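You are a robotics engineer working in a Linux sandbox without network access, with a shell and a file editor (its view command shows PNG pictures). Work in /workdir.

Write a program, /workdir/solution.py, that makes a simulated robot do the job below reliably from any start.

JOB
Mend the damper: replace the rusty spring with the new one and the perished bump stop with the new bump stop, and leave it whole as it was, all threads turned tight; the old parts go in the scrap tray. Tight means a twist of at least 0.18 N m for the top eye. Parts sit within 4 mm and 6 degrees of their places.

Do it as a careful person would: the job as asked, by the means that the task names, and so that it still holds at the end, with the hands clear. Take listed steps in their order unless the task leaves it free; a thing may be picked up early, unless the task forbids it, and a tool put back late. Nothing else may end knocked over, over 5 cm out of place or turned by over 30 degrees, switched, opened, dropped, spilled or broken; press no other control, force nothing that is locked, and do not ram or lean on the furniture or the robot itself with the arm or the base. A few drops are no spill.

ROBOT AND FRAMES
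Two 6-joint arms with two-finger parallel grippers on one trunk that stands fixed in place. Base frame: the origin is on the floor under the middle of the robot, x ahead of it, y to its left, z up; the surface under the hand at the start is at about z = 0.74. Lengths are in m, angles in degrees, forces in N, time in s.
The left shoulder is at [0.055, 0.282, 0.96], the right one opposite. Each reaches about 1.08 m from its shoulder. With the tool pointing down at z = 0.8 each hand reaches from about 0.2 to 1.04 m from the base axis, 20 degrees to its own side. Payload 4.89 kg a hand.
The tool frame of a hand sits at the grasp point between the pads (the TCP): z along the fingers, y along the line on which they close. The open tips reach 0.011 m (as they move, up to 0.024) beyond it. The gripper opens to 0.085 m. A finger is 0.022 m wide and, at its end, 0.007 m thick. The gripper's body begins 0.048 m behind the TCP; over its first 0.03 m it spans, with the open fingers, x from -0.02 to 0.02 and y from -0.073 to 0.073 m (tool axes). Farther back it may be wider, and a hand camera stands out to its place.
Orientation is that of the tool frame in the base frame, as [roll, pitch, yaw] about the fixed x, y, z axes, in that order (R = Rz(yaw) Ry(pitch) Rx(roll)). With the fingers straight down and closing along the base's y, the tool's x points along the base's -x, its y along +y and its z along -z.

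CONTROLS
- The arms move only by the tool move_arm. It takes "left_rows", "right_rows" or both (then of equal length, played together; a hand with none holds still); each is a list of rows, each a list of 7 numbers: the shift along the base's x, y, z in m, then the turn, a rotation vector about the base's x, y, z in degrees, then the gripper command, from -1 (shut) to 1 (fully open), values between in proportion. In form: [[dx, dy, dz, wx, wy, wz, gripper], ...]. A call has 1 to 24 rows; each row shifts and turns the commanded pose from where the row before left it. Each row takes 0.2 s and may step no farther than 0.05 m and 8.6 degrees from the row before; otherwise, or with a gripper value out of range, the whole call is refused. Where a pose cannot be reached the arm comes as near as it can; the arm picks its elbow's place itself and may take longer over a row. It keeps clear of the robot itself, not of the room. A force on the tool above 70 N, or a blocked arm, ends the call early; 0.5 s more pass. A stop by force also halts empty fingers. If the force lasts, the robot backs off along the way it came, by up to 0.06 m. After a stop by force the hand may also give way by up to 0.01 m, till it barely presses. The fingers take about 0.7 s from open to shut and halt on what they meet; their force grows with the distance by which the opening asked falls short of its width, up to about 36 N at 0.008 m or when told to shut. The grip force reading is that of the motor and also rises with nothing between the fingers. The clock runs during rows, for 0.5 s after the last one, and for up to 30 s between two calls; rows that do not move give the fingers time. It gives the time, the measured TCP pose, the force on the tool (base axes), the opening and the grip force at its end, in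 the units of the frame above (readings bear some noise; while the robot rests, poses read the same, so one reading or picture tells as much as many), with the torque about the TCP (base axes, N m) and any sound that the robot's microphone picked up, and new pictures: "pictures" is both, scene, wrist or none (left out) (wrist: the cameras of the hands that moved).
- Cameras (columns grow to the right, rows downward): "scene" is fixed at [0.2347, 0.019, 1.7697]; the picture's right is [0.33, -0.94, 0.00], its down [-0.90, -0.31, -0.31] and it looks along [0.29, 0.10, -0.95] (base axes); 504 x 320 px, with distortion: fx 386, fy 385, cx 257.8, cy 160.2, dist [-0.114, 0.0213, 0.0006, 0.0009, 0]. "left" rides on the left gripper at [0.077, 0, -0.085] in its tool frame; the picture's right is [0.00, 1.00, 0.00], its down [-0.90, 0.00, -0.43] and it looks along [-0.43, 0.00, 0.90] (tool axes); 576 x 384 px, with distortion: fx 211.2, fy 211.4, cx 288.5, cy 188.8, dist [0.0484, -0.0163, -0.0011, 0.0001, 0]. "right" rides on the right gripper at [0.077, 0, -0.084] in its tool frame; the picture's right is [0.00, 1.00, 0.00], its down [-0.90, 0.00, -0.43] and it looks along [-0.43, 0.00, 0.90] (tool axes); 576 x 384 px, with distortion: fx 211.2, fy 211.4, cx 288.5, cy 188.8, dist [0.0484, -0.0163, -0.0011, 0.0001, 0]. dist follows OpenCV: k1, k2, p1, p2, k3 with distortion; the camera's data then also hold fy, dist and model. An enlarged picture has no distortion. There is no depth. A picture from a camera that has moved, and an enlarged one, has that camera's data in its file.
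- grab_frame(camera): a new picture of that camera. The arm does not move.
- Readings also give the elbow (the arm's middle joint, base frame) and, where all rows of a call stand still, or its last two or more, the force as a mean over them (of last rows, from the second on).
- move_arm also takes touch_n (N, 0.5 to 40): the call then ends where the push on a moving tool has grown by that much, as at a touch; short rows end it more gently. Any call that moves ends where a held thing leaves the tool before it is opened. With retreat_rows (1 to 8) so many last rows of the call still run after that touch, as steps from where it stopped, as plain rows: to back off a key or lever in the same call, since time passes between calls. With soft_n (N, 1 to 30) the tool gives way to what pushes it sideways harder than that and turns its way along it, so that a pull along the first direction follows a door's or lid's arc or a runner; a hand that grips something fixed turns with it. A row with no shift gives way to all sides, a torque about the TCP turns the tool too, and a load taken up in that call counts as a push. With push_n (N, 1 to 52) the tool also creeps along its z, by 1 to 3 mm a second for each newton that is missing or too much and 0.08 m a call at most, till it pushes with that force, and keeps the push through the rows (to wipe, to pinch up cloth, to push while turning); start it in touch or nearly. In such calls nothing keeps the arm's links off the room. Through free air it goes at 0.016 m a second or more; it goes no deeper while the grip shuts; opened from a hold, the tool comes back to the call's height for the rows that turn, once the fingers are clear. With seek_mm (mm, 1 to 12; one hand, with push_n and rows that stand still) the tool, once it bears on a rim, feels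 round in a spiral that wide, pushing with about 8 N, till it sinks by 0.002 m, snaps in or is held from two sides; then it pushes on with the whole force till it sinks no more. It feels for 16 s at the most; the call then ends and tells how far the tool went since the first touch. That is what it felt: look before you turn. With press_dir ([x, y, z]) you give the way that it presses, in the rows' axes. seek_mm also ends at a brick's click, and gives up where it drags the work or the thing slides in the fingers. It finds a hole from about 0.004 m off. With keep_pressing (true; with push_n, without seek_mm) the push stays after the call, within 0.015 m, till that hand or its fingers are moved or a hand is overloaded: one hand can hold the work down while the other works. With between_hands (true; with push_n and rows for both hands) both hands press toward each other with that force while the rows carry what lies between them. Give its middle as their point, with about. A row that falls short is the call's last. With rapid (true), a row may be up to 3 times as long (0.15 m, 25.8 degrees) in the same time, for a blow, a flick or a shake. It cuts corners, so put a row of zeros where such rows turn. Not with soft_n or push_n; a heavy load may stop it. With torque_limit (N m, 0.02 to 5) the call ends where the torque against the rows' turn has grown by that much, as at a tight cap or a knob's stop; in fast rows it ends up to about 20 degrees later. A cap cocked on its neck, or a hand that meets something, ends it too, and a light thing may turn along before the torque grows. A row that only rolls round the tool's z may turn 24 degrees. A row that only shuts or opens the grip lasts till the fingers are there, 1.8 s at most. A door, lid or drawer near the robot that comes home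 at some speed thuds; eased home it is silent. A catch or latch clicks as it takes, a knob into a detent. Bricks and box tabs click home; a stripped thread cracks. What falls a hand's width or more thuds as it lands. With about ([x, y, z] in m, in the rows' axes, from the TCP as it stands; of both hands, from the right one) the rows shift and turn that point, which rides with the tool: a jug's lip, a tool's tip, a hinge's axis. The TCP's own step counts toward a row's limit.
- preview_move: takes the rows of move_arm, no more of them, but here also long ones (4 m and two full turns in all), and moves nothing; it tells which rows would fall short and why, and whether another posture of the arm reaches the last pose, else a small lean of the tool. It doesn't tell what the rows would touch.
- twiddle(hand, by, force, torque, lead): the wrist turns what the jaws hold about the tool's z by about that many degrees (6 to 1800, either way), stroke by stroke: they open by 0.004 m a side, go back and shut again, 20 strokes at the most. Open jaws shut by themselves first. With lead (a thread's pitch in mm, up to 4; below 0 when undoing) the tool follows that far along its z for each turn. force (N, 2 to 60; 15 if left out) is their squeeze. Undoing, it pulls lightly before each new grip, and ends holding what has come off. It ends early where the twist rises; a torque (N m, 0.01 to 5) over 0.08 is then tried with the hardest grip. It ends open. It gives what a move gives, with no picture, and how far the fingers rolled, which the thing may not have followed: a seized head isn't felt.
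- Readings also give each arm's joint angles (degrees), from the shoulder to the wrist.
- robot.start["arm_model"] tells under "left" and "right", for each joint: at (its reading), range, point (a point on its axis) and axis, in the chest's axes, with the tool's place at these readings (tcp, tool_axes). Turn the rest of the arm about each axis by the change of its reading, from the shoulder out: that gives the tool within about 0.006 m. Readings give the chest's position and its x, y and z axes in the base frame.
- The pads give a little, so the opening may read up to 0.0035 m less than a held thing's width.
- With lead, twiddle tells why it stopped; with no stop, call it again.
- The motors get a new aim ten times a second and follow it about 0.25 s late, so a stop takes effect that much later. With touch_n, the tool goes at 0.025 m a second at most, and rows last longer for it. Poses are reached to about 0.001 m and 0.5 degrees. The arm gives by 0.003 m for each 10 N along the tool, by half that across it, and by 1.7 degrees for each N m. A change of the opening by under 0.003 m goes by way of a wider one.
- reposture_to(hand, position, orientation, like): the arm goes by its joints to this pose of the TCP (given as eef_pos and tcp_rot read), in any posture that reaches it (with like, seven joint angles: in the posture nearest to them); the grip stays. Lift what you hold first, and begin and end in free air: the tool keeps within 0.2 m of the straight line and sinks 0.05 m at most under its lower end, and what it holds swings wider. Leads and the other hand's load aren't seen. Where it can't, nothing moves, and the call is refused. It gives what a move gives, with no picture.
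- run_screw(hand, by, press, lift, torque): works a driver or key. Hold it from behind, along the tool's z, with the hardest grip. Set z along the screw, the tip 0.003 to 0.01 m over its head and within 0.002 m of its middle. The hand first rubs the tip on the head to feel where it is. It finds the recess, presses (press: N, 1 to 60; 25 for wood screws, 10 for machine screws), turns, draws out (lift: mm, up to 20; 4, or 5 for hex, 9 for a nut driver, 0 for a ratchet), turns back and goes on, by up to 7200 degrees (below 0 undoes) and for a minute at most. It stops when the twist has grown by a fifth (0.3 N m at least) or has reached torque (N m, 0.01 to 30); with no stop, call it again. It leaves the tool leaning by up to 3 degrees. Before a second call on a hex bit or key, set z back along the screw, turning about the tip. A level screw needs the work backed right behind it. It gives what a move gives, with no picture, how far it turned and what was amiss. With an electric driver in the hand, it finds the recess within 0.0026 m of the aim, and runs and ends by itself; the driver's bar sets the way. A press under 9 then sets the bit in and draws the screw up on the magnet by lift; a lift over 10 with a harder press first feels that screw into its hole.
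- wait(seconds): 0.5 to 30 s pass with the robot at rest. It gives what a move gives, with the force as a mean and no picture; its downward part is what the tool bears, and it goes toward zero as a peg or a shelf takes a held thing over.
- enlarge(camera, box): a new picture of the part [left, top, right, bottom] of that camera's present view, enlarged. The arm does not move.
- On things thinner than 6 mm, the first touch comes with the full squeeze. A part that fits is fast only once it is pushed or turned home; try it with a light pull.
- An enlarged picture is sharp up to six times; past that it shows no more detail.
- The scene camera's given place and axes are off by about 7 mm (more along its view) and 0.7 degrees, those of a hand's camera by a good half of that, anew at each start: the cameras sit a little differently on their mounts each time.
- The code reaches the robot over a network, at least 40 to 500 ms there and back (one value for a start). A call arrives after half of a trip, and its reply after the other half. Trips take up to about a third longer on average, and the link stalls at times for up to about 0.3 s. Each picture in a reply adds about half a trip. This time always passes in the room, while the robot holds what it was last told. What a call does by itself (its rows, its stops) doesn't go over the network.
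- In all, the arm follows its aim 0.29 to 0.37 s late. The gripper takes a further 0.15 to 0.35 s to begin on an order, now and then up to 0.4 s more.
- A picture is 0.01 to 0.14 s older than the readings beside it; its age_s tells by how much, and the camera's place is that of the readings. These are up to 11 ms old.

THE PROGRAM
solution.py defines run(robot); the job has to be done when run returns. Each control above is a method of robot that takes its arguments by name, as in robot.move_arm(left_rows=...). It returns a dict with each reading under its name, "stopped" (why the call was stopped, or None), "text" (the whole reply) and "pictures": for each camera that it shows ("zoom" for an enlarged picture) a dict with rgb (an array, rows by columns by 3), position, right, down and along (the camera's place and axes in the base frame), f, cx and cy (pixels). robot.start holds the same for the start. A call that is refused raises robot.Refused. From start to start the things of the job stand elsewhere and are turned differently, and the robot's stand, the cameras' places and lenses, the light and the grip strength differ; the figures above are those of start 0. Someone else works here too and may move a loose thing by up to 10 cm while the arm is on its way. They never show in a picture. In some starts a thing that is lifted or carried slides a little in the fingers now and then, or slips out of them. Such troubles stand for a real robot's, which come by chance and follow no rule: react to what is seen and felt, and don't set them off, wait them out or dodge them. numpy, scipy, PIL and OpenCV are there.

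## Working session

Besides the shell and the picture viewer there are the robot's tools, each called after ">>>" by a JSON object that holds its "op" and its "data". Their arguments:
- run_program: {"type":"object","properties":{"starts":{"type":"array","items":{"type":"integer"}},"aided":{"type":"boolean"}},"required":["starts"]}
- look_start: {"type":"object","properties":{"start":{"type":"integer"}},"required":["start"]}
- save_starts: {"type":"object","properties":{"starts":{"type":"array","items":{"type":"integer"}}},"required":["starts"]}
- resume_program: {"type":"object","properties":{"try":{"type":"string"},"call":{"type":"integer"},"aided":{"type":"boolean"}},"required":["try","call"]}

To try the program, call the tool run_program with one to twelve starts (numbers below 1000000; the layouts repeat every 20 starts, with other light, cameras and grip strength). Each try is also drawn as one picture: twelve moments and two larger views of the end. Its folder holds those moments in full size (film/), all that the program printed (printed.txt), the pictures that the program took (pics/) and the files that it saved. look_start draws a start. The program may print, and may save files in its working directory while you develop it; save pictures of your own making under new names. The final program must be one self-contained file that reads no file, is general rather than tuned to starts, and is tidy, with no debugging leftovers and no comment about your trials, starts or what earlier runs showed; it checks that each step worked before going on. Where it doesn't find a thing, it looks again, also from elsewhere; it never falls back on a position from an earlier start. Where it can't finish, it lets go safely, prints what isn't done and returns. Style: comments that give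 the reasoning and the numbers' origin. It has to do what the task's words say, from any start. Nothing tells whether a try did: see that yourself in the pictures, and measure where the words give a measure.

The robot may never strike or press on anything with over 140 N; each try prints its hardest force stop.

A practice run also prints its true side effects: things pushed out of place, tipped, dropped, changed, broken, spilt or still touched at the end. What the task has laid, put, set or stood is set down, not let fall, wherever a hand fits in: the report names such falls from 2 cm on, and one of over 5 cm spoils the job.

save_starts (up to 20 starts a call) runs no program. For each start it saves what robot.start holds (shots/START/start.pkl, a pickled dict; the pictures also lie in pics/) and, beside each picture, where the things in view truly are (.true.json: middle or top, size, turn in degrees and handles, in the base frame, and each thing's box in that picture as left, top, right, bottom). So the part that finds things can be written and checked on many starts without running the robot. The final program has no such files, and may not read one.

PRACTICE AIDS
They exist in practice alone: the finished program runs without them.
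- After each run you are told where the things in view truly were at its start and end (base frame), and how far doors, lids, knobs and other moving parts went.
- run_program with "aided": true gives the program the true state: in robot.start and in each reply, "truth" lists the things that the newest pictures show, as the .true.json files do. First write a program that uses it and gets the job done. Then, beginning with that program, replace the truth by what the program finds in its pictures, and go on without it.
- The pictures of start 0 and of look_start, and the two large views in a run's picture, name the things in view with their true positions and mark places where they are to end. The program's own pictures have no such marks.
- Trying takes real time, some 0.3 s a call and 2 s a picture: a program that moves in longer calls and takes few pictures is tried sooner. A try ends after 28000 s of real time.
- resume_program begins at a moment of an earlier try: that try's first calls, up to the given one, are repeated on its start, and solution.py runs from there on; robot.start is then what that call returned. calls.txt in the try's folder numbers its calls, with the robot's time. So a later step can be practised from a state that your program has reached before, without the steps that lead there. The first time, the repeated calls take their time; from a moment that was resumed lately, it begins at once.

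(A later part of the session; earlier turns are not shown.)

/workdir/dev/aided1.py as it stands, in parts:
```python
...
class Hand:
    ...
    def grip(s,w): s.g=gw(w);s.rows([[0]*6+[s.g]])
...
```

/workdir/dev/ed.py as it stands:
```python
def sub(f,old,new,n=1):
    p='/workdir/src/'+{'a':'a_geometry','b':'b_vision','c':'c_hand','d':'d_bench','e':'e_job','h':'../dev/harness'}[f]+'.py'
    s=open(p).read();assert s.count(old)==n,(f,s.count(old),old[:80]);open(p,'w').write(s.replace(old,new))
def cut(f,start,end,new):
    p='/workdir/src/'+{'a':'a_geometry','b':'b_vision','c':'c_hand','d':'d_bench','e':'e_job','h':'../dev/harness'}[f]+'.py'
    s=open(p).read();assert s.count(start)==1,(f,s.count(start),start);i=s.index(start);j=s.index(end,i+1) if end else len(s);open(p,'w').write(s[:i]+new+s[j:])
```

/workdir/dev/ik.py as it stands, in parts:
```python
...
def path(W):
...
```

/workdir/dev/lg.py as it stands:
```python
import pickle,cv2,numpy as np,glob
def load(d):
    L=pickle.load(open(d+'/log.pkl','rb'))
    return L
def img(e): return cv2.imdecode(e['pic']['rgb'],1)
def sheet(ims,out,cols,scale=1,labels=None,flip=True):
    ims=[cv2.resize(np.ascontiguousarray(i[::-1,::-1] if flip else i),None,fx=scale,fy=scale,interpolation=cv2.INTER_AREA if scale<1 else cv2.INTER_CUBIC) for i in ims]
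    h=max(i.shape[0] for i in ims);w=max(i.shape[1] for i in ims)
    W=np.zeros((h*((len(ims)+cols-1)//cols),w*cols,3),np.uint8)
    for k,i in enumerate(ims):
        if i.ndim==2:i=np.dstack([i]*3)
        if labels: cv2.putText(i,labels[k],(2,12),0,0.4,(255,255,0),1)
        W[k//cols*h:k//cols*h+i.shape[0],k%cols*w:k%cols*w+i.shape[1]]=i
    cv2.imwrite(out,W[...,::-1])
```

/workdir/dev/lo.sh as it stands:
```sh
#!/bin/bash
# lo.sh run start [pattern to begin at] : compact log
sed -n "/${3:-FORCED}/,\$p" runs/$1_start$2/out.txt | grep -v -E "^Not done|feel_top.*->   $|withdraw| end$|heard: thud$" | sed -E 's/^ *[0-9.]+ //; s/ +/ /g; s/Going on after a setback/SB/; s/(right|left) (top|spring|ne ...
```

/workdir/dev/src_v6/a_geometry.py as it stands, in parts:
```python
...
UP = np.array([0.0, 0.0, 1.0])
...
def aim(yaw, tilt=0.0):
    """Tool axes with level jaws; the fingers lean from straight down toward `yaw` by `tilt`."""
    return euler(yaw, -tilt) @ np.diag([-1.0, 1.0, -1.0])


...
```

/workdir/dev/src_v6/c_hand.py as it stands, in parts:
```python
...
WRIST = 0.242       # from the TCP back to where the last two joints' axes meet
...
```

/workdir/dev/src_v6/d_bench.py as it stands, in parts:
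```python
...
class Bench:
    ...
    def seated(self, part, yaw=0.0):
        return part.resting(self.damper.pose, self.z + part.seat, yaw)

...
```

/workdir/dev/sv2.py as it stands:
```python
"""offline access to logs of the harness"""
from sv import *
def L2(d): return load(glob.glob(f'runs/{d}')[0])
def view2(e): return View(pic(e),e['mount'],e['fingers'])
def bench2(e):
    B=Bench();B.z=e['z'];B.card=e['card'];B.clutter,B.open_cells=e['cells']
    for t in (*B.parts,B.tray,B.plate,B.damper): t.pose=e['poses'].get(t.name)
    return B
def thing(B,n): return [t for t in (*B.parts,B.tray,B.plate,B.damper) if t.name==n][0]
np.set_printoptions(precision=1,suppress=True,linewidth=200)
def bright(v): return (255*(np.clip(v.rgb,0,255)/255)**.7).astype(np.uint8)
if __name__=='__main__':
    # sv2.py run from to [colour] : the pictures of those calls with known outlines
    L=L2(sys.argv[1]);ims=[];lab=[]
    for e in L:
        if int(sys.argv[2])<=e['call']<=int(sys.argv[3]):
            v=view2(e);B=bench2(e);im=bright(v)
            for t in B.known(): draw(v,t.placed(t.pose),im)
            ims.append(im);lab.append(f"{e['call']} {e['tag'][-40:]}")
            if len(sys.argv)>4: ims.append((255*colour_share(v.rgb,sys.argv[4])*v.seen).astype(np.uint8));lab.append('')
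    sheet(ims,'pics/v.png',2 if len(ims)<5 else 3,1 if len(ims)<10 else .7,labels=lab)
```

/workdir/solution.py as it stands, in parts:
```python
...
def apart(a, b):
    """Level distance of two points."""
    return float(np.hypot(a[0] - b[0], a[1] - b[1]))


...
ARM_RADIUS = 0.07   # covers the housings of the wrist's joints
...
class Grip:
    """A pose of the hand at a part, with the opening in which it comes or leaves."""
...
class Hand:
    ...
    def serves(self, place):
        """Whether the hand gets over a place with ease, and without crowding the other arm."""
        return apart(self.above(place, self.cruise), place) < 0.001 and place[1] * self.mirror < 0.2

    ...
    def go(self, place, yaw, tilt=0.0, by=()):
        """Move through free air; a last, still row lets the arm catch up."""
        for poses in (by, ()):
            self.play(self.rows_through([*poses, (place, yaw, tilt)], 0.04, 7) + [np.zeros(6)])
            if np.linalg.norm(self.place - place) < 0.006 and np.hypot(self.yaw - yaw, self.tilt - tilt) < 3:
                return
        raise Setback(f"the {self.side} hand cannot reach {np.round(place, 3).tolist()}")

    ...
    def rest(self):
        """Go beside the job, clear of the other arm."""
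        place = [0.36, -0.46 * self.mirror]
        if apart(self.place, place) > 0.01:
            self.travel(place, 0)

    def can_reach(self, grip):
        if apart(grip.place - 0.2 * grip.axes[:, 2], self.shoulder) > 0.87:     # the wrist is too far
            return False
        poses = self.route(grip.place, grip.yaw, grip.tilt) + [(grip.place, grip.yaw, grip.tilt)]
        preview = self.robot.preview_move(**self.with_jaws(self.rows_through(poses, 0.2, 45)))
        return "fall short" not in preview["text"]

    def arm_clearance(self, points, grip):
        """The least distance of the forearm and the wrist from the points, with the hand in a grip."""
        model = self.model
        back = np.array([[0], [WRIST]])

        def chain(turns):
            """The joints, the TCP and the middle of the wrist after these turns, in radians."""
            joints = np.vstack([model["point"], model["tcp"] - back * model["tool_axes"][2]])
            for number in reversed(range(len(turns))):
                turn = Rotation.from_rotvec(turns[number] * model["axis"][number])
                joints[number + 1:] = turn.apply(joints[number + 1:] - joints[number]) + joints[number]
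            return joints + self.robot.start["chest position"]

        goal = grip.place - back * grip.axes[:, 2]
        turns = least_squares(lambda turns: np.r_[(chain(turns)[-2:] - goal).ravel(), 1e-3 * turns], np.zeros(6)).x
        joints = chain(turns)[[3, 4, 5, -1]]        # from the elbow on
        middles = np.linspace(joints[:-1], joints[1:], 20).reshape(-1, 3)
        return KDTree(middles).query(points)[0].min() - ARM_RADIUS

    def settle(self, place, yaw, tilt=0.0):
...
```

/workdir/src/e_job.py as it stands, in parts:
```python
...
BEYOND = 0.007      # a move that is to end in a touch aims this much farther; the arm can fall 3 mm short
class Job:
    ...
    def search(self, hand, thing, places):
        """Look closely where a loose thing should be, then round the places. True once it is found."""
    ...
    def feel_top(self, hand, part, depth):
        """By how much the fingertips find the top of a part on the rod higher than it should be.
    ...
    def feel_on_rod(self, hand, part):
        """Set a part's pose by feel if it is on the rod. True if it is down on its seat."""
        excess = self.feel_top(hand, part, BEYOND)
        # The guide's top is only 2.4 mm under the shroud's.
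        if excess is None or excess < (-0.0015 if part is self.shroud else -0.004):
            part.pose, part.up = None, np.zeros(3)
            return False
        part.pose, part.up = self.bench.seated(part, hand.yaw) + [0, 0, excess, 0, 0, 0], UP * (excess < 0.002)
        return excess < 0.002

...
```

>>> {"op": "run_program", "data": {"starts": [206,178,179,180,181,182], "aided": true}}

```text
start 206: the program ran to its end; ended at 3298 s after 1642 calls; force stops 0; side effects: none; picture: runs/044_start206/film.png
truly, at the start (base frame, m): new bump stop middle [0.701, 0.041, 0.75], turned 10.0 degrees; new spring middle [0.687, -0.239, 0.799], turned -157.0 degrees; blue shroud middle [0.605, -0.015, 0.893], turned -90.0 degrees; top eye middle [0.605, -0.015, 0.952], turned -90.0 degrees; rusty spring middle [0.605, -0.015, 0.861], turned -90.0 degrees; scrap top [0.533, 0.132, 0.744], turned -68.0 degrees
truly, at the end (base frame, m): new spring middle [0.605, -0.015, 0.861], turned -5.0 degrees; spring guide middle [0.605, -0.015, 0.92], turned -12.0 degrees; blue shroud middle [0.604, -0.015, 0.893], turned 101.0 degrees; top eye middle [0.605, -0.015, 0.952], turned 91.0 degrees; rusty spring middle [0.509, 0.126, 0.761], turned 112.0 degrees; perished bump stop middle [0.596, 0.157, 0.754], turned 1.0 degrees; scrap top [0.533, 0.132, 0.744], turned -68.0 degrees; rubber bush middle [0.525, -0.415, 0.751], turned -90.0 degrees; head nut middle [0.54, 0.44, 0.749], turned -90.0 degrees; head nut middle [0.54, 0.49, 0.749], turned -90.0 degrees; rubber bush middle [0.525, -0.355, 0.751], turned -90.0 degrees; head nut middle [0.54, 0.39, 0.749], turned -90.0 degrees; wheel hub middle [0.575, -0.545, 0.768], turned -90.0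 degrees; head nut middle [0.54, 0.34, 0.749], turned -90.0 degrees; rubber bush middle [0.583, -0.415, 0.751], turned -90.0 degrees; rubber bush middle [0.583, -0.355, 0.751], turned -90.0 degrees
where it was.
the spring guide slipped out of the fingers.
the spring guide is no longer where it was.
the top eye was dropped.
The top eye is tightened to 0.33 N m.
The top eye is tightened to 0.35 N m.
The damper is mended and the old parts are in the tray.

start 178: the program ran to its end; ended at 772 s after 390 calls; force stops 0; side effects: none; picture: runs/044_start178/film.png
truly, at the start (base frame, m): new bump stop middle [0.564, -0.141, 0.75], turned -89.0 degrees; new spring middle [0.666, -0.159, 0.799], turned -153.0 degrees; blue shroud middle [0.605, -0.015, 0.893], turned -90.0 degrees; top eye middle [0.605, -0.015, 0.952], turned -90.0 degrees; rusty spring middle [0.605, -0.015, 0.861], turned -90.0 degrees; scrap top [0.586, 0.187, 0.744], turned -110.0 degrees
truly, at the end (base frame, m): new bump stop middle [0.605, -0.014, 0.885], turned 62.0 degrees; new spring middle [0.81, -0.324, 0.759], turned 61.0 degrees; spring guide middle [0.505, -0.223, 0.748], turned 50.0 degrees; blue shroud middle [0.475, -0.023, 0.779], turned 49.0 degrees; top eye middle [0.606, -0.249, 0.761], turned -90.0 degrees; rusty spring middle [0.564, 0.199, 0.761], turned 70.0 degrees; perished bump stop middle [0.653, 0.163, 0.754], turned -155.0 degrees; scrap top [0.586, 0.187, 0.744], turned -110.0 degrees; rubber bush middle [0.525, -0.415, 0.751], turned -90.0 degrees; head nut middle [0.54, 0.44, 0.749], turned -90.0 degrees; head nut middle [0.54, 0.49, 0.749], turned -90.0 degrees; rubber bush middle [0.525, -0.355, 0.751], turned -90.0 degrees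; head nut middle [0.54, 0.39, 0.749], turned -90.0 degrees; wheel hub middle [0.575, -0.545, 0.768], turned -90.0 degrees; head nut middle [0.54, 0.34, 0.749], turned -90.0 degrees; rubber bush middle [0.583, -0.415, 0.751], turned -90.0 degrees
the new spring was dropped.
Stopped: the new spring is not to be found.
Not done: fit the new spring; fit the spring guide; fit the shroud; screw the top eye tight; check the tray.

start 179: the program ran to its end; ended at 1871 s after 972 calls; force stops 0; side effects: none; picture: runs/044_start179/film.png
truly, at the start (base frame, m): new bump stop middle [0.446, -0.144, 0.75], turned -47.0 degrees; new spring middle [0.605, -0.132, 0.799], turned -26.0 degrees; blue shroud middle [0.605, -0.015, 0.893], turned -90.0 degrees; top eye middle [0.605, -0.015, 0.952], turned -90.0 degrees; rusty spring middle [0.605, -0.015, 0.861], turned -90.0 degrees; scrap top [0.637, 0.14, 0.744], turned -80.0 degrees
truly, at the end (base frame, m): new spring middle [0.605, -0.014, 0.861], turned 53.0 degrees; blue shroud middle [0.605, -0.014, 0.893], turned -1.0 degrees; top eye middle [0.605, -0.015, 0.952], turned -91.0 degrees; rusty spring middle [0.611, 0.141, 0.761], turned 99.0 degrees; perished bump stop middle [0.704, 0.15, 0.754], turned -35.0 degrees; scrap top [0.637, 0.14, 0.744], turned -80.0 degrees; rubber bush middle [0.525, -0.415, 0.751], turned -90.0 degrees; head nut middle [0.54, 0.44, 0.749], turned -90.0 degrees; head nut middle [0.54, 0.49, 0.749], turned -90.0 degrees; head nut middle [0.54, 0.39, 0.749], turned -90.0 degrees; rubber bush middle [0.525, -0.355, 0.751], turned -90.0 degrees; wheel hub middle [0.575, -0.545, 0.768], turned -90.0 degrees; head nut middle [0.54, 0.34, 0.749],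 turned -90.0 degrees; rubber bush middle [0.583, -0.415, 0.751], turned -90.0 degrees; hollow dowel middle [0.605, 0.475, 0.748], turned -90.0 degrees; rubber bush middle [0.583, -0.355, 0.751], turned -90.0 degrees
the new spring was dropped.
the shroud has been moved.
the spring guide was dropped.
the top eye was dropped.
The top eye is tightened to 0.34 N m.
The damper is mended and the old parts are in the tray.

start 180: the program ran to its end; ended at 1442 s after 714 calls; force stops 0; side effects: none; picture: runs/044_start180/film.png
truly, at the start (base frame, m): new bump stop middle [0.585, -0.142, 0.75], turned -4.0 degrees; new spring middle [0.49, 0.062, 0.799], turned 68.0 degrees; blue shroud middle [0.555, 0.085, 0.893], turned -90.0 degrees; top eye middle [0.555, 0.085, 0.952], turned -90.0 degrees; rusty spring middle [0.555, 0.085, 0.861], turned -90.0 degrees; scrap top [0.546, 0.274, 0.744], turned -52.0 degrees
truly, at the end (base frame, m): new bump stop middle [0.555, 0.085, 0.885], turned 40.0 degrees; new spring middle [0.554, 0.085, 0.861], turned -132.0 degrees; spring guide middle [0.942, -0.177, 0.748], turned 37.0 degrees; blue shroud middle [0.627, -0.095, 0.779], turned -177.0 degrees; top eye middle [0.528, -0.057, 0.761], turned -87.0 degrees; rusty spring middle [0.522, 0.263, 0.761], turned 128.0 degrees; perished bump stop middle [0.602, 0.321, 0.754], turned -7.0 degrees; scrap top [0.546, 0.274, 0.744], turned -52.0 degrees; head nut middle [0.49, 0.44, 0.749], turned -90.0 degrees; head nut middle [0.49, 0.49, 0.749], turned -90.0 degrees; wheel hub middle [0.525, -0.445, 0.768], turned -90.0 degrees; head nut middle [0.49, 0.54, 0.749], turned -90.0 degrees; plug cap middle [0.555, 0.45, 0.764], turned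 -90.0 degrees; rubber bush middle [0.475, -0.315, 0.751], turned -90.0 degrees; head nut middle [0.49, 0.59, 0.749], turned -90.0 degrees; hollow dowel middle [0.555, 0.515, 0.748], turned -90.0 degrees
the new spring was dropped.
the spring guide was dropped.
Stopped: the spring guide is not to be found.
Not done: fit the shroud; screw the top eye tight; check the tray.

start 181: the program ran to its end; ended at 1873 s after 1028 calls; force stops 0; side effects: none; picture: runs/044_start181/film.png
truly, at the start (base frame, m): new bump stop middle [0.45, -0.007, 0.75], turned -125.0 degrees; new spring middle [0.658, -0.013, 0.799], turned -31.0 degrees; blue shroud middle [0.555, -0.065, 0.893], turned -90.0 degrees; top eye middle [0.555, -0.065, 0.952], turned -90.0 degrees; rusty spring middle [0.555, -0.065, 0.861], turned -90.0 degrees; scrap top [0.524, 0.112, 0.744], turned -87.0 degrees; plug cap middle [0.555, 0.3, 0.764], turned -90.0 degrees; head nut middle [0.49, 0.29, 0.749], turned -90.0 degrees
truly, at the end (base frame, m): new bump stop middle [0.555, -0.065, 0.885], turned 64.0 degrees; new spring middle [0.555, -0.065, 0.861], turned 156.0 degrees; spring guide middle [0.555, -0.065, 0.92], turned -98.0 degrees; blue shroud middle [0.556, -0.065, 0.893], turned -3.0 degrees; top eye middle [0.555, -0.065, 0.952], turned -89.0 degrees; rusty spring middle [0.498, 0.117, 0.761], turned 93.0 degrees; perished bump stop middle [0.594, 0.116, 0.754], turned -42.0 degrees; scrap top [0.524, 0.112, 0.744], turned -87.0 degrees; rubber bush middle [0.475, -0.465, 0.751], turned -90.0 degrees; rubber bush middle [0.475, -0.405, 0.751], turned -90.0 degrees; head nut middle [0.49, 0.44, 0.749], turned -90.0 degrees; head nut middle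 [0.49, 0.39, 0.749], turned -90.0 degrees; rubber bush middle [0.533, -0.465, 0.751], turned -90.0 degrees; head nut middle [0.49, 0.34, 0.749], turned -90.0 degrees; rubber bush middle [0.533, -0.405, 0.751], turned -90.0 degrees; wheel hub middle [0.525, -0.595, 0.768], turned -90.0 degrees
w bump stop is no longer where it was.
the new spring was dropped.
the spring guide was dropped.
the spring guide is no longer where it was.
the top eye was dropped.
The top eye is tightened to 0.45 N m.
The damper is mended and the old parts are in the tray.

start 182: the program ran to its end; ended at 829 s after 413 calls; force stops 0; side effects: none; picture: runs/044_start182/film.png
truly, at the start (base frame, m): new bump stop middle [0.473, -0.261, 0.75], turned -21.0 degrees; new spring middle [0.495, -0.149, 0.799], turned 111.0 degrees; blue shroud middle [0.605, -0.065, 0.893], turned -90.0 degrees; top eye middle [0.605, -0.065, 0.952], turned -90.0 degrees; rusty spring middle [0.605, -0.065, 0.861], turned -90.0 degrees; scrap top [0.547, 0.072, 0.744], turned -75.0 degrees
truly, at the end (base frame, m): new bump stop middle [0.605, -0.065, 0.885], turned 22.0 degrees; new spring middle [0.461, -0.24, 0.799], turned 116.0 degrees; spring guide middle [0.41, -0.081, 0.748], turned 48.0 degrees; blue shroud middle [0.611, -0.311, 0.779], turned 48.0 degrees; top eye middle [0.616, -0.206, 0.761], turned -90.0 degrees; rusty spring middle [0.525, 0.06, 0.761], turned 106.0 degrees; perished bump stop middle [0.615, 0.091, 0.754], turned -30.0 degrees; scrap top [0.547, 0.072, 0.744], turned -75.0 degrees; rubber bush middle [0.525, -0.465, 0.751], turned -90.0 degrees; rubber bush middle [0.525, -0.405, 0.751], turned -90.0 degrees; head nut middle [0.54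, 0.44, 0.749], turned -90.0 degrees; head nut middle [0.54, 0.39, 0.749], turned -90.0 degrees; head nut middle [0.54, 0.34, 0.749], turned -90.0 degrees; rubber bush middle [0.583, -0.465, 0.751], turned -90.0 degrees; rubber bush middle [0.583, -0.405, 0.751], turned -90.0 degrees; wheel hub middle [0.575, -0.595, 0.768], turned -90.0 degrees
the new spring was dropped.
Stopped: the new bump stop is not to be found.
Not done: fit the new spring; fit the spring guide; fit the shroud; screw the top eye tight; check the tray.
```

```bash
cd /workdir; dev/lo.sh 044 182 "thread_on right new bump" | cut -c1-170 | head -16; n=$(grep "feel_top right new bump" runs/044_start182/out.txt | tail -2 | head -1 | awk '{print $2}' | tr -d '#'); grep -E "^#($(seq -s'|' $((n-9)) $((n+8)))) " runs/044_start182/moves.txt | tr -s ' ' | cut -c1-210; echo; dev/lo.sh 044 178 | cut -c1-170 | head -12; echo; dev/lo.sh 044 206 KNOCKED | grep -v "search .* True\|choose" | cut -c1-130 | head -60
```

```text
#269 thread_on right new bump stop 90 -> -0.0005 xy [-0.7 1. ] 
#276 feel_top right new bump stop 0.0070 -> -0.0010 
#276 > move right new spring
#280 search right new spring -> True err [1.1 0.1 0.2] rest [0. 0.] tilt 0 q 0.94@0 0.27@90 0.27@90 
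#281 choose right new spring -> G([ 496.1 -148.9 838.2] y-45 t0 o57 d0 p1) 
#291 take right new spring -> w 0.0357 
#294 FORCED DROP new spring from [ -16.6 -173.8] to [0. 0.] row 2 of 5 D [605.8 -65.2]
SB: the new spring was dropped.
#307 candidates new spring -> [[600, -107, 0, 0, 0]] true [0.6, -0.107, 0.805] 
#311 search right new spring -> True err [0.3 0.2 0.2] rest [0. 0.] tilt 0 q 0.92@0 0.25@90 0.25@90 
#311 recover right new spring -> False 
#317 feel_top right new bump stop 0.0070 -> -0.0017 
#321 search right new spring -> True err [0.3 0. 0.2] rest [0. 0.] tilt 0 q 0.91@0 0.29@77 0.25@90 
#322 choose right new spring -> G([ 598.8 -112.8 839.2] y75 t30 o57 d30 p0) 
#333 take right new spring -> w 0.0356 
#334 choose right new spring -> G([ 460.8 -246.2 833.2] y90 t30 o53 d0 p1) 
#343 r n18 d[-21.4 -15.4 136.7] w[-30.2 0.2 -45.1] g53 -> p[ 439.4 -261. 1019.5] r[179.9, 0.1, -135.3] F[-0.4, 0.0, -0.1] T[-0.02, 0.01, 0.0] w53.4 
#345 r n17 d[ 0.2 42.1 0.7] w[ -0.1 0. -89.7] g53 -> p[ 439.1 -220. 1020.2] r[179.9, -0.1, 135.1] F[-0.6, 0.5, -0.3] T[0.03, 0.01, 0.02] w53.4 
#347 r n10 d[166.7 154.8 0. ] w[-0.1 -0. 0. ] g53 -> p[ 607.8 -64.5 1020.2] r[179.9, -0.1, 135.1] F[-0.6, -0.4, 0.0] T[0.0, -0.01, -0.01] w53.4 
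#348 r n1 d[0. 0. 0.] w[0. 0. 0.] g53 -> p[ 607.8 -64.7 1020.4] r[179.9, -0.1, 135.1] F[0.3, -0.2, -0.8] T[-0.02, -0.02, -0.04] w53.4 
#349 r n1 d[0. 0. 0.] w[0. 0. 0.] g16 -> p[ 607.8 -64.7 1020.4] r[179.9, -0.1, 135.1] F[-0.8, -0.3, -0.2] T[-0.01, 0.01, -0.03] w16.0 
#350 r n1 d[-1.4 -0.3 0. ] w[-0.1 -0. -0. ] g16 -> p[ 605.4 -65.3 1020.1] r[179.9, -0.1, 135.1] F[0.6, 0.1, 0.0] T[0.04, 0.0, 0.0] w16.0 
#351 r n22 d[ 0. 0. -108.] w[0. 0. 0.] g16 {'touch_n': 3} -> p[605.3 -64.7 915. ] r[179.9, -0.1, 135.1] F[-0.1, 0.5, 0.2] T[-0.02, 0.04, 0.02] w16.6 stopped in row 22 (right hand): the force on the t
#352 r n1 d[ 0. 0. 20.] w[0. 0. 0.] g16 -> p[604.2 -65.2 935.6] r[179.9, -0.1, 135.1] F[0.1, 0.2, 0.0] T[-0.03, -0.04, -0.01] w16.0 
#353 r n1 d[ 0. 0. 13.5] w[0. 0. 0.] g16 -> p[604.8 -64.3 948.8] r[179.9, -0.1, 135.1] F[0.2, -0.6, -0.1] T[-0.01, -0.02, -0.04] w16.0 
#354 r n1 d[0. 0. 0.] w[0. 0. 0.] g16 -> p[604.8 -64.3 948.6] r[179.9, -0.1, 135.1] F[0.1, -0.5, 1.2] T[0.01, -0.01, -0.01] w16.0 
#355 r n1 d[ 0.7 -0.6 0. ] w[-0.1 -0. -0. ] g16 -> p[605.9 -66.1 948.7] r[179.9, -0.1, 135.1] F[0.5, 0.3, 0.3] T[0.01, 0.02, -0.02] w16.0 
#356 r n1 d[-0.1 0.7 -0.1] w[-0.1 -0. -0. ] g16 -> p[605.7 -64.6 948.7] r[-179.6, 0.0, 135.1] F[-1.0, -0.5, -0.1] T[-0.03, 0.02, 0.03] w16.0 
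#357 r n1 d[ 0.1 -0.4 -0.1] w[ 0.2 -0.2 -0. ] g16 -> p[606. -65.5 949.1] r[180.0, 0.3, 135.1] F[-0.6, 0.1, -0.3] T[0.04, 0.0, -0.02] w16.0 
#358 r n8 d[ 0. 0. -37.] w[0. 0. 0.] g16 {'touch_n': 3} -> p[605.7 -65.1 915.1] r[180.0, 0.3, 135.1] F[0.5, -0.1, 1.0] T[-0.02, 0.01, -0.01] w16.0 stopped in row 8 (right hand): the force on the to
#359 r n1 d[ 0. 0. 20.] w[0. 0. 0.] g16 -> p[605.5 -65.2 935. ] r[180.0, 0.3, 135.1] F[-0.6, -0.5, -0.9] T[-0.02, -0.02, 0.01] w16.0 
#360 r n7 d[-22.5 21.2 85.2] w[ 0.2 0.2 -0.1] g16 -> p[ 583.5 -43.6 1021.4] r[179.9, -0.1, 135.1] F[0.5, 0.2, -0.2] T[-0.01, 0.0, 0.0] w16.0 

#281 FORCED DROP new spring from [ 19.2 -98.9] to [0. 0.] row 0 of 3 D [605. -14.1]
SB: the new spring was dropped.
#295 candidates new spring -> [] true [0.81, -0.324, 0.759] 
#299 candidates new spring -> [] true [0.81, -0.324, 0.759] 
#303 candidates new spring -> [] true [0.81, -0.324, 0.759] 
#308 candidates new spring -> [[731, 349, 0, 0, 0], [720, 309, 0, 0, 0]] true [0.81, -0.324, 0.759] 
#312 confirm right new spring -> False err [-79.4 673.4 40. ] rest [0. 0.] tilt 88 q 0.25@0 
#316 confirm right new spring -> False err [-90.3 632.9 40. ] rest [0. 0.] tilt 88 q 0.18@0 
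#321 candidates new spring -> [] true [0.81, -0.324, 0.759] 
#326 candidates new spring -> [[696, 325, 24, 77, 0], [667, 315, 0, 0, 0]] true [0.81, -0.324, 0.759] 
#330 confirm right new spring -> False err [-114.1 648.6 11.2] rest [77. 0.] tilt 88 q 0.14@0 
#334 confirm right new spring -> False err [-142.8 639.2 40. ] rest [0. 0.] tilt 88 q 0.19@0 

#655 KNOCKED
SB: the spring guide was dropped.
#667 candidates shroud -> [[518, -139, 0, 0, 0]] true [0.518, -0.139, 0.779] 
#671 recover right shroud -> False 
#679 > move right spring guide
#687 candidates spring guide -> [[576, -150, 0, 0, 0]] true [0.576, -0.149, 0.748] 
#691 recover right spring guide -> False 
#710 take right spring guide -> w 0.0333 
#734 MOVED spring guide [0.409, -0.061, 0.748] [0.418, 0.017, 0.748] tilt 0
#739 confirm right spring guide -> False err [ -8.7 -77.9 0.5] rest [0. 0.] tilt 0 q -0.03@90 -0.03@90 -0.03@90 
#743 candidates spring guide -> [[420, 19, 0, 180, 0]] true [0.418, 0.017, 0.748] 
#747 feel_way_up right spring guide -> err [ 1.2 -0.2 0.5] rest [180. 0.] tilt 0 up [ 0. 0. -1.] 
#754 feel_top right new spring 0.0070 -> -0.0000 
#772 in_place spring guide -> False err [ 1.2 -0.2 0.5] rest [180. 0.] tilt 0 
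SB: the spring guide is no longer where it was.
#784 feel_top right new spring 0.0070 -> 0.0002 
#800 take right spring guide -> w 0.0357 
#822 feel_top right new spring 0.0070 -> 0.0002 
#842 take right spring guide -> w 0.0173 
#865 feel_top right new spring 0.0070 -> -0.0000 
#884 in_place spring guide -> False err [1. 0.1 0.9] rest [90. 0.] tilt 90 
SB: the spring guide is no longer where it was.
#896 feel_top right new spring 0.0070 -> 0.0002 
#913 take right spring guide -> w 0.0334 
#924 >> the right forearm leant on something, up to 79 N | hardest press of base, trunk or arm so far: 79 N | stops so far: 1 | st
#925 >> hardest press of base, trunk or arm so far: 79 N | stops so far: 1
#926 >> hardest press of base, trunk or arm so far: 79 N | stops so far: 1
#927 >> hardest press of base, trunk or arm so far: 79 N | stops so far: 1
#928 >> hardest press of base, trunk or arm so far: 79 N | stops so far: 1
#930 >> hardest press of base, trunk or arm so far: 79 N | stops so far: 1
#932 >> hardest press of base, trunk or arm so far: 79 N | stops so far: 1
#933 >> hardest press of base, trunk or arm so far: 79 N | stops so far: 1
#934 >> hardest press of base, trunk or arm so far: 79 N | stops so far: 1
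#935 >> hardest press of base, trunk or arm so far: 79 N | stops so far: 1
#936 >> hardest press of base, trunk or arm so far: 79 N | stops so far: 1
#937 >> hardest press of base, trunk or arm so far: 79 N | stops so far: 1
#939 >> hardest press of base, trunk or arm so far: 79 N | stops so far: 1
#939 feel_top right new spring 0.0070 -> 0.0001 
#940 >> hardest press of base, trunk or arm so far: 79 N | stops so far: 1
#942 >> hardest press of base, trunk or arm so far: 79 N | stops so far: 1
#945 >> hardest press of base, trunk or arm so far: 79 N | stops so far: 1
#947 >> hardest press of base, trunk or arm so far: 79 N | stops so far: 1
#948 >> hardest press of base, trunk or arm so far: 79 N | stops so far: 1
#949 >> hardest press of base, trunk or arm so far: 79 N | stops so far: 1
#950 >> hardest press of base, trunk or arm so far: 79 N | stops so far: 1
#952 >> hardest press of base, trunk or arm so far: 79 N | stops so far: 1
#953 >> hardest press of base, trunk or arm so far: 79 N | stops so far: 1
#954 >> hardest press of base, trunk or arm so far: 79 N | stops so far: 1
#955 >> hardest press of base, trunk or arm so far: 79 N | stops so far: 1
#956 >> hardest press of base, trunk or arm so far: 79 N | stops so far: 1
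#958 >> hardest press of base, trunk or arm so far: 79 N | stops so far: 1
SB: the fingers closed to 24 mm on the spring guide.
#959 >> hardest press of base, trunk or arm so far: 79 N | stops so far: 1
#960 >> hardest press of base, trunk or arm so far: 79 N | stops so far: 1
#961 >> hardest press of base, trunk or arm so far: 79 N | stops so far: 1
#962 >> hardest press of base, trunk or arm so far: 79 N | stops so far: 1
#963 >> hardest press of base, trunk or arm so far: 79 N | stops so far: 1
#964 >> hardest press of base, trunk or arm so far: 79 N | stops so far: 1
#965 >> hardest press of base, trunk or arm so far: 79 N | stops so far: 1
#966 >> hardest press of base, trunk or arm so far: 79 N | stops so far: 1
```

```bash
cd /workdir && for p in "new bump stop" "new spring" "spring guide" "shroud" "top eye"; do echo "$p: $(cat runs/03[2-9]_*/out.txt runs/04*/out.txt 2>/dev/null | grep "feel_top right $p 0.0070 -> [-0-9]" | awk '{printf "%.0f\n", $NF*1000}' | sed 's/-0$/0/' | sort -n | uniq -c | awk '{printf "%smm:%s ",$2,$1}')"; done; grep -l "leant on" runs/*/out.txt; grep -E "^ *[0-9.]+ #(89[0-9]|9[01][0-9]|92[0-4]) " runs/044_start206/out.txt | tr -s ' ' | cut -c1-260; grep -E "^#(91[3-9]|92[0-8]) " runs/044_start206/moves.txt | tr -s ' ' | cut -c1-230
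```

```text
new bump stop: -4mm:7 -2mm:6 -1mm:17 0mm:55 1mm:1 11mm:1 40mm:2 
new spring: 0mm:78 
spring guide: 0mm:67 
shroud: -3mm:8 -2mm:15 0mm:63 
top eye: 0mm:65 
runs/030_start110/out.txt
runs/044_start206/out.txt
1845.7 #896 feel_top right new spring 0.0070 -> 0.0002 
1854.2 #900 search right spring guide -> True err [1.1 0.3 0.9] rest [90. 0.] tilt 90 q 0.70@90 0.70@90 0.65@53 
1854.2 #901 choose right spring guide -> G([ 452.7 -260.8 768.3] y1 t30 o58 d-60 p0) 
1879.3 #913 take right spring guide -> w 0.0334 
1879.3 #914 choose right spring guide -> G([ 589.6 -272. 757.9] y165 t-60 o54 d0 p1) 
1907.4 #924 >> the right forearm leant on something, up to 79 N | hardest press of base, trunk or arm so far: 79 N | stops so far: 1 | stopped in row 9 (right hand): the arm was blocked (forearm on something outside); the commanded pose is now t
#913 r n9 d[ 0. 0. 40.] w[0. 0. 0.] g0 {'touch_n': 15} -> p[ 453.9 -261.2 806.9] r[179.9, 30.2, -179.1] F[-0.5, -0.3, -0.2] T[-0.03, -0.01, -0.02] w33.4 
#915 r n24 d[ 73.5 -5.8 216.2] w[-0.6 30.2 88.9] g0 -> p[ 527.9 -266. 1023.2] r[180.0, 0.0, -90.2] F[-0.2, 0.0, -0.1] T[0.04, -0.02, 0.0] w33.4 
#916 r n21 d[62.2 -4.9 0. ] w[-15.5 -58. 75.2] g0 -> p[ 590.5 -271. 1023.6] r[179.5, -60.0, -14.7] F[1.1, 0.2, 0.2] T[0.02, 0.0, 0.01] w33.4 
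#918 r n3 d[ 0. 0. -81.5] w[0. 0. 0.] g0 -> p[ 589. -269.4 941.4] r[179.6, -60.0, -14.7] F[0.1, 0.6, 0.2] T[-0.02, -0.02, -0.02] w33.4 
#919 r n1 d[ 0.5 -1.8 0. ] w[ 0.1 -0. 0. ] g0 -> p[ 589.2 -270.6 941.4] r[-179.7, -59.8, -15.0] F[-0.3, -1.0, -0.5] T[0.02, 0.01, 0.0] w33.4 
#920 r n1 d[ 0.3 -1. 0. ] w[-0.1 -0.1 -0.2] g0 -> p[ 590.3 -272.2 942.4] r[-179.8, -59.8, -14.9] F[0.4, 0.5, -0.4] T[0.0, 0.03, -0.04] w33.4 
#921 r n1 d[-0.5 0.2 -0.7] w[-0.1 -0.1 -0.2] g0 -> p[ 590.3 -272.2 941.3] r[179.8, -60.3, -14.9] F[-0.2, 0.4, -1.0] T[0.03, -0.01, -0.01] w33.4 
#922 r n24 d[ 0. 0. -118.6] w[0. 0. 0.] g0 {'touch_n': 3} -> p[ 589.9 -273.3 823.3] r[179.8, -60.3, -14.9] F[-0.1, 0.0, 0.1] T[0.01, 0.0, -0.01] w33.4 
#923 r n4 d[ 0. 0. -19.8] w[0. 0. 0.] g0 {'touch_n': 3} -> p[ 590. -272.4 803.6] r[179.8, -60.3, -14.9] F[0.0, 1.0, -0.3] T[-0.01, 0.02, 0.01] w33.4 
#924 r n12 d[ 0. 0. -57.7] w[0. 0. 0.] g0 {'touch_n': 2} -> p[ 591.1 -273.1 786.2] r[-180.0, -60.5, -15.2] F[-0.4, -0.5, 0.0] T[0.0, 0.08, -0.01] w33.4 stopped in row 9 (right hand): the arm was blocked
#925 r n1 d[0. 0. 0.] w[0. 0. 0.] g54 -> p[ 591.1 -273.3 786.3] r[180.0, -60.6, -15.2] F[0.5, 0.7, -0.6] T[-0.01, -0.02, 0.01] w54.4 
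#926 r n6 d[ 0. 0. 50.] w[0. 0. 0.] g54 -> p[ 590.9 -273. 835.2] r[180.0, -60.6, -15.2] F[0.4, 0.1, -0.6] T[-0.01, -0.02, -0.02] w54.4 
#927 r n24 d[ -6.9 -12.7 184.8] w[ 15.9 58.5 -66.6] g54 -> p[ 584.6 -287. 1021. ] r[-179.8, 0.1, -81.8] F[0.8, -0.5, 0.2] T[0.0, -0.01, 0.0] w54.4 
#928 r n10 d[ -5.5 -10.2 0. ] w[ 0. 0. -53.2] g54 -> p[ 578.3 -296.3 1020.8] r[-179.7, 0.2, -135.0] F[0.3, 0.3, 0.9] T[-0.05, 0.01, 0.0] w54.4 
```

```bash
cd /workdir && cat dev/sv.py | head -20; cat > dev/t_arm.py <<'EOF'
from sv import *
import re
st=pickle.load(open(glob.glob('shots/*/start.pkl')[0],'rb'))
def joints(side,place,yaw,tilt):
    model={k:np.array(v) for k,v in st['arm_model'][side].items()};back=np.array([[0],[WRIST]])
    def chain(turns):
        J=np.vstack([model["point"], model["tcp"] - back * model["tool_axes"][2]])
        for n in reversed(range(len(turns))):
            J[n+1:]=Rotation.from_rotvec(turns[n]*model["axis"][n]).apply(J[n+1:]-J[n])+J[n]
        return J+st["chest position"]
    goal=place-back*aim(yaw,tilt)[:,2]
    return chain(least_squares(lambda t:np.r_[(chain(t)[-2:]-goal).ravel(),1e-3*t],np.zeros(6)).x)
np.set_printoptions(precision=3,suppress=True,linewidth=200)
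if __name__=='__main__':
    print(joints('right',np.array([.591,-.273,.786]),165,-60))
    R=[]
    for f in sorted(glob.glob('runs/0[2-4]*/out.txt')):
        L=open(f).read().split('\n')
        for i,l in enumerate(L):
            m=re.search(r'choose (\w+) (.*) -> G\(\[(.*)\] y(\S+) t(\S+) ',l)
            if m and abs(int(m[5]))>=45:
                p=np.array(m[3].split(),float)/1e3;J=joints(m[1],p,float(m[4]),float(m[5]))
                R.append((J[[3,4,5,-1],2].min()-.74,f[5:17],m[1],m[2],p,m[4],m[5],L[i+1][12:75].strip()))
    R.sort(key=lambda r:r[0]);print(len(R))
    for r in R[:26]: print('%.3f'%r[0],*r[1:])
EOF
python dev/t_arm.py
```

```text
"""offline access to the vision code"""
import sys,glob,pickle,time;sys.path.insert(0,'dev')
from lg import load,img,sheet
exec(''.join(open(f).read() for f in sorted(glob.glob('src/[a-e]_*.py'))))
RUNS=sorted(glob.glob('runs/01[345]*'))
def pic(e): p=dict(e['pic']);p['rgb']=img(e);return p
def rotm(r): return Rotation.from_euler('xyz',r,degrees=True).as_matrix()
try: CAL=pickle.load(open('dev/cal2.pkl','rb'))
except Exception: CAL={}
def view(d,e): return View(pic(e),CAL[d,e['hand']][0],[p@rotm(e['r']).T+e['p'] for p in finger_outline(e['w'])])
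TN={'top eye':'top eye','shroud':'blue shroud','spring guide':'spring guide','rusty spring':'rusty spring','old bump stop':'perished bump stop','new spring':'new spring','new bump stop':'new bump stop','scrap tray':'scrap tray'}
def tr(e,n):
    for t in e['truth'] or []:
        if t['name']==TN.get(n,n):return t
def draw(v,pieces,im=None,c=(255,0,255)):
    if im is None: im=(255*(np.clip(v.rgb,0,255)/255)**.7).astype(np.uint8)
    cs,_=cv2.findContours(v.outline(pieces).astype(np.uint8),cv2.RETR_LIST,1);cv2.drawContours(im,cs,-1,c,1);return im
[[ 0.06  -0.42   0.96 ]
 [ 0.033 -0.285  0.96 ]
 [ 0.033 -0.285  0.96 ]
 [ 0.393 -0.347  1.213]
 [ 0.36  -0.354  0.823]
 [ 0.335 -0.229  0.823]
 [ 0.472 -0.241  0.857]
 [ 0.591 -0.273  0.786]
 [ 0.389 -0.219  0.907]]
228
0.055 044_start206 right spring guide [ 0.59  -0.272  0.758] 165 -60 >> the right forearm leant on something, up to 79 N | hardes
0.081 030_start110 right new bump stop [ 0.454 -0.342  0.76 ] 135 -60 >> hardest press of base, trunk or arm so far: 76 N | stops s
0.083 038_start160 right top eye [ 0.552 -0.101  0.776] 165 -60 search right top eye -> True err [-0.4 -0.3 -0.1] rest [0. 0.
0.086 036_start142 right top eye [ 0.53  -0.252  0.776] 150 -60 search right top eye -> True err [ 0.6 -1.   0.2] rest [0. 0.
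0.087 032_start127 right top eye [ 0.605 -0.201  0.776] 150 -60 search right top eye -> True err [ 0.2 -0.7 -0.1] rest [0. 0.
0.087 041_start170 right shroud [ 0.569 -0.308  0.768] 135 -60 >> stopped in row 8 (right hand): the held thing left the too
0.090 044_start206 right top eye [ 0.554 -0.201  0.776] 150 -60 >> hardest press of base, trunk or arm so far: 79 N | stops s
0.091 040_start163 right top eye [ 0.566 -0.305  0.776] 165 -56 search right top eye -> True err [ 0.2  0.  -0. ] rest [0. 0.
0.092 031_start112 right top eye [ 0.571 -0.257  0.776] 165 -56 search right top eye -> True err [-1.  -2.1 -0. ] rest [0. 0.
0.094 041_start167 right top eye [ 0.611 -0.207  0.776] 165 -56 search right top eye -> True err [ 0.4 -1.2 -0.1] rest [0. 0.
0.095 021_start9/o right top eye [ 0.541 -0.12   0.776] -120 -60 search right top eye -> True err [-1.  -1.1 -0.1] rest [0. 0.
0.095 044_start179 right top eye [ 0.561 -0.207  0.776] 165 -56 search right top eye -> True err [-0.2 -1.1 -0. ] rest [0. 0.
0.096 030_start102 right new bump stop [ 0.452 -0.277  0.757] 135 -60 search right new bump stop -> True err [0.1 0.  0.8] rest [90
0.098 041_start168 right new bump stop [ 0.557 -0.199  0.76 ] -120 -60 search right new bump stop -> True err [ 0.2 -0.9 -0.1] rest
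0.099 031_start119 right shroud [ 0.525 -0.241  0.8  ] 165 -60 search right shroud -> True err [-0.1  0.7 -0.3] rest [0. 0.]
0.099 038_start156 right top eye [ 0.541 -0.151  0.776] 165 -56 search right top eye -> True err [-0.6 -0.  -0. ] rest [0. 0.
0.100 038_start155 right top eye [ 0.521 -0.158  0.776] 165 -56 search right top eye -> True err [ 0.2 -0.5  0.1] rest [0. 0.
0.101 032_start125 right new bump stop [ 0.494 -0.247  0.76 ] 135 -60 search right new bump stop -> True err [ 0.7 -0.6  0. ] rest
0.101 040_start163 right new bump stop [ 0.443 -0.277  0.76 ] 135 -60 search right new bump stop -> True err [0.3 0.6 0. ] rest [0.
0.101 040_start163 right new bump stop [ 0.443 -0.277  0.76 ] 135 -60 search right new bump stop -> True err [0.4 0.7 0. ] rest [0.
0.101 040_start165 right shroud [ 0.536 -0.197  0.8  ] 165 -60 search right shroud -> True err [ 0.5  0.2 -0.3] rest [0. 0.]
0.103 038_start159 right shroud [ 0.496 -0.198  0.8  ] 165 -60 search right shroud -> True err [ 1.  -0.7 -0.2] rest [0. 0.]
0.104 040_start164 right new bump stop [ 0.405 -0.091  0.76 ] -105 -60 search right new bump stop -> True err [-0.2 -0.6  0. ] rest
0.105 041_start171 right new bump stop [ 0.431 -0.38   0.76 ] 120 -60 search right new bump stop -> True err [-0.1 -0.4  0. ] rest
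0.106 041_start171 right shroud [ 0.451 -0.315  0.8  ] 150 -60 search right shroud -> True err [-0.3  0.3 -0.2] rest [180.
0.106 041_start168 right spring guide [ 0.453 -0.247  0.758] 135 -60 search right spring guide -> True err [ 0.8 -0.5  0.4] rest [
```

```bash
cd /workdir && cat > /tmp/e9.py <<'EOF'
import sys; sys.path.insert(0,'/workdir/dev')
from ed import *
sub('c','''        """The least distance of the forearm and the wrist from the points, with the hand in a grip."""''',
'''        """The least distance of forearm and wrist from the points and the bench, with the hand in a grip."""''')
sub('c','''        middles = np.linspace(joints[:-1], joints[1:], 20).reshape(-1, 3)
        return KDTree(middles).query(points)[0].min() - ARM_RADIUS
''','''        joints[1] += 0.04 * (joints[1] - joints[0])     # the forearm's housing goes on for 15 mm
        middles = np.linspace(joints[:-1], joints[1:], 20).reshape(-1, 3)
        over_bench = middles[:, 2].min() - self.bench.z - 0.008     # the model is good to 6 mm
        return min(KDTree(middles).query(points)[0].min(), over_bench) - ARM_RADIUS
''')
sub('c','''[[3, 4, 5, -1]]        # from the elbow on''','''[[3, 4, 5, -1]]            # from the elbow on''')
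cut('e','''        excess = self.feel_top(hand, part, BEYOND)''','''            part.pose, part.up = None, np.zeros(3)
            return False''','''        # Without the shroud the fingertips go 2.4 mm deeper, without the guide 9 mm, and without
        # any other part 20 mm or more. On the stop's dome they slip down by 4 mm.
        slack = {self.shroud: 0.0015, self.guide: 0.0045}.get(part, 0.01)
        excess = self.feel_top(hand, part, slack + BEYOND)
        if excess is None or excess < -slack:
''')
EOF
python /tmp/e9.py; grep -n "def feel_on_rod" -A14 src/e_job.py; cat > /tmp/reach.py <<'EOF'
def run(robot):
    job=Job(robot);h=job.right;job.left.rest();h.go(np.array([.45,-.25,1.02]),0)
    far=np.array([[2.,2,2]])
    for z in (.758,.776):
      print('z',z)
      for y in (-.38,-.28,-.18,-.08,.02,.12):
        row=''
        for x in (.38,.44,.5,.56,.62,.68,.73):
            p=np.array([x,y,z])
            if apart(p,h.shoulder)<.4 or not h.serves(p): row+='%-14s'%'-';continue
            ok=[]
            for yaw in (165,150,135,120,105,90,-120,-105,-90):
                g=Grip(p,yaw,-60,.04)
                if len(ok)<3 and h.arm_clearance(far,g)>0 and h.can_reach(g): ok.append(yaw)
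            row+='%-14s'%(','.join(map(str,ok)) or 'NONE')
        print('%5.2f'%y,row)
EOF
cat src/[a-e]_*.py /tmp/reach.py > solution.py
```

```text
166:    def feel_on_rod(self, hand, part):
167-        """Set a part's pose by feel if it is on the rod. True if it is down on its seat."""
168-        # Without the shroud the fingertips go 2.4 mm deeper, without the guide 9 mm, and without
169-        # any other part 20 mm or more. On the stop's dome they slip down by 4 mm.
170-        slack = {self.shroud: 0.0015, self.guide: 0.0045}.get(part, 0.01)
171-        excess = self.feel_top(hand, part, slack + BEYOND)
172-        if excess is None or excess < -slack:
173-            part.pose, part.up = None, np.zeros(3)
174-            return False
175-        part.pose, part.up = self.bench.seated(part, hand.yaw) + [0, 0, excess, 0, 0, 0], UP * (excess < 0.002)
176-        return excess < 0.002
177-
178-    def feel_way_up(self, hand, part):
179-        """Tell by touch which end of a standing part is up."""
180-        place = part.pose[:3] + UP * (part.height / 2 + fingertip(part.probe))
```

>>> {"op": "run_program", "data": {"starts": [162], "aided": true}}

```text
start 162: the program ran to its end; ended at 31 s after 283 calls; force stops 0; side effects: none; picture: runs/045_start162/film.png
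truly, at the start (base frame, m): new bump stop middle [0.473, -0.261, 0.75], turned -21.0 degrees; new spring middle [0.495, -0.149, 0.799], turned 111.0 degrees; blue shroud middle [0.605, -0.065, 0.893], turned -90.0 degrees; top eye middle [0.605, -0.065, 0.952], turned -90.0 degrees; rusty spring middle [0.605, -0.065, 0.861], turned -90.0 degrees; scrap top [0.547, 0.072, 0.744], turned -75.0 degrees
truly, at the end (base frame, m): new bump stop middle [0.473, -0.261, 0.75], turned -21.0 degrees; new spring middle [0.495, -0.149, 0.799], turned 111.0 degrees; blue shroud middle [0.605, -0.065, 0.893], turned -90.0 degrees; top eye middle [0.605, -0.065, 0.952], turned -90.0 degrees; rusty spring middle [0.605, -0.065, 0.861], turned -90.0 degrees; scrap top [0.547, 0.072, 0.744], turned -75.0 degrees; rubber bush middle [0.525, -0.405, 0.751], turned -90.0 degrees; head nut middle [0.54, 0.44, 0.749], turned -90.0 degrees; head nut middle [0.54, 0.39, 0.749], turned -90.0 degrees; rubber bush middle [0.583, -0.405, 0.751], turned -90.0 degrees; head nut middle [0.54, 0.34, 0.749], turned -90.0 degrees; rubber bush middle [0.525, -0.465, 0.751], turned -90.0 degrees; head nut middle [0.54, 0.29, 0.749], turned -90.0 degrees; wheel bearing middle [0.645, -0.4, 0.745], turned -90.0 degrees; rubber bush middle [0.583, -0.465, 0.751], turned -90.0 degrees; plug cap middle [0.605, 0.3, 0.764], turned -90.0 degrees
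z 0.758
-0.38 -             -             120,105,90    90,-120,-105  90,-120,-105  90,-120,-105  90,-120,-105  
-0.28 -             -             105,90,-120   105,90,-120   105,90,-120   105,90,-120   105,90,-120   
-0.18 -             -             120,105,90    120,105,90    120,105,90    105,90,-105   105,90,-105   
-0.08 -             135,120,105   135,120,105   120,105,90    120,105,90    120,105,90    120,105,90    
 0.02 150,135,120   135,120,105   135,120,105   135,120,105   150,135,120   120,105,-90   120,-90       
 0.12 105           150,135,120   135,120,105   135,120,105   135,120       135,120,-90   -             
z 0.776
-0.38 -             -             120,105,90    120,90,-120   120,90,-120   120,90,-120   120,90,-120   
-0.28 -             -             135,105,90    135,105,90    135,105,90    135,105,90    135,105,90    
-0.18 -             -             150,120,105   120,105,90    120,105,90    135,105,90    135,105,90    
-0.08 -             135,120,105   135,120,105   150,120,105   150,120,105   150,120,105   150,120,105   
 0.02 150,135,120   135,120,105   165,135,120   135,120,105   150,135,120   150,120,105   150,120,-105  
 0.12 105           150,135,120   165,135,120   165,135,120   165,135,120   165,135,120   -
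```

```bash
cd /workdir && python - <<'EOF'
import sys; sys.path.insert(0,'/workdir/dev')
from ed import *
sub('e','''        part.pose, part.up = self.bench.seated(part, hand.yaw) + [0, 0, excess, 0, 0, 0], UP * (excess < 0.002)
''','''        part.pose = self.bench.seated(part, hand.yaw) + [0, 0, max(excess, 0), 0, 0, 0]
        part.up = UP * (excess < 0.002)
''')
EOF
python dev/sv2.py 044_start178 300 303 steel
```

```text
(no output)
```

View /workdir/pics/v.png

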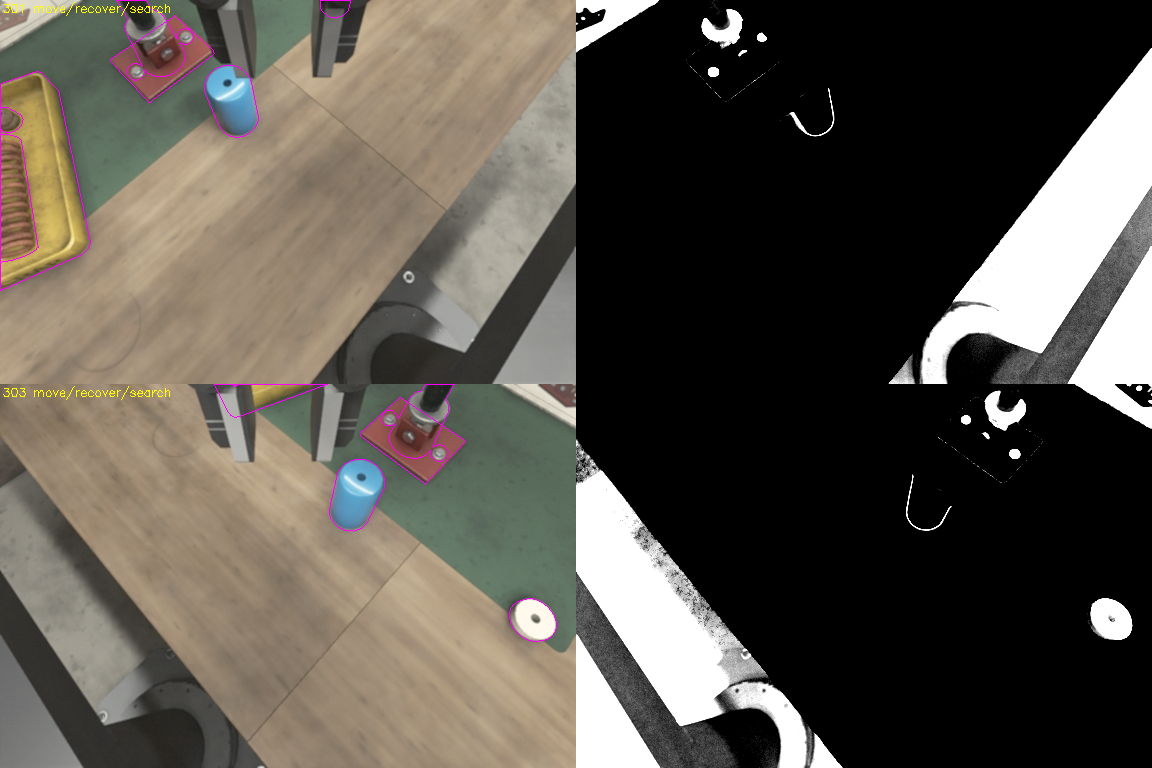

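```bash
cd /workdir && python dev/sv2.py 044_start178 317 321 steel
```

```text
(no output)
```

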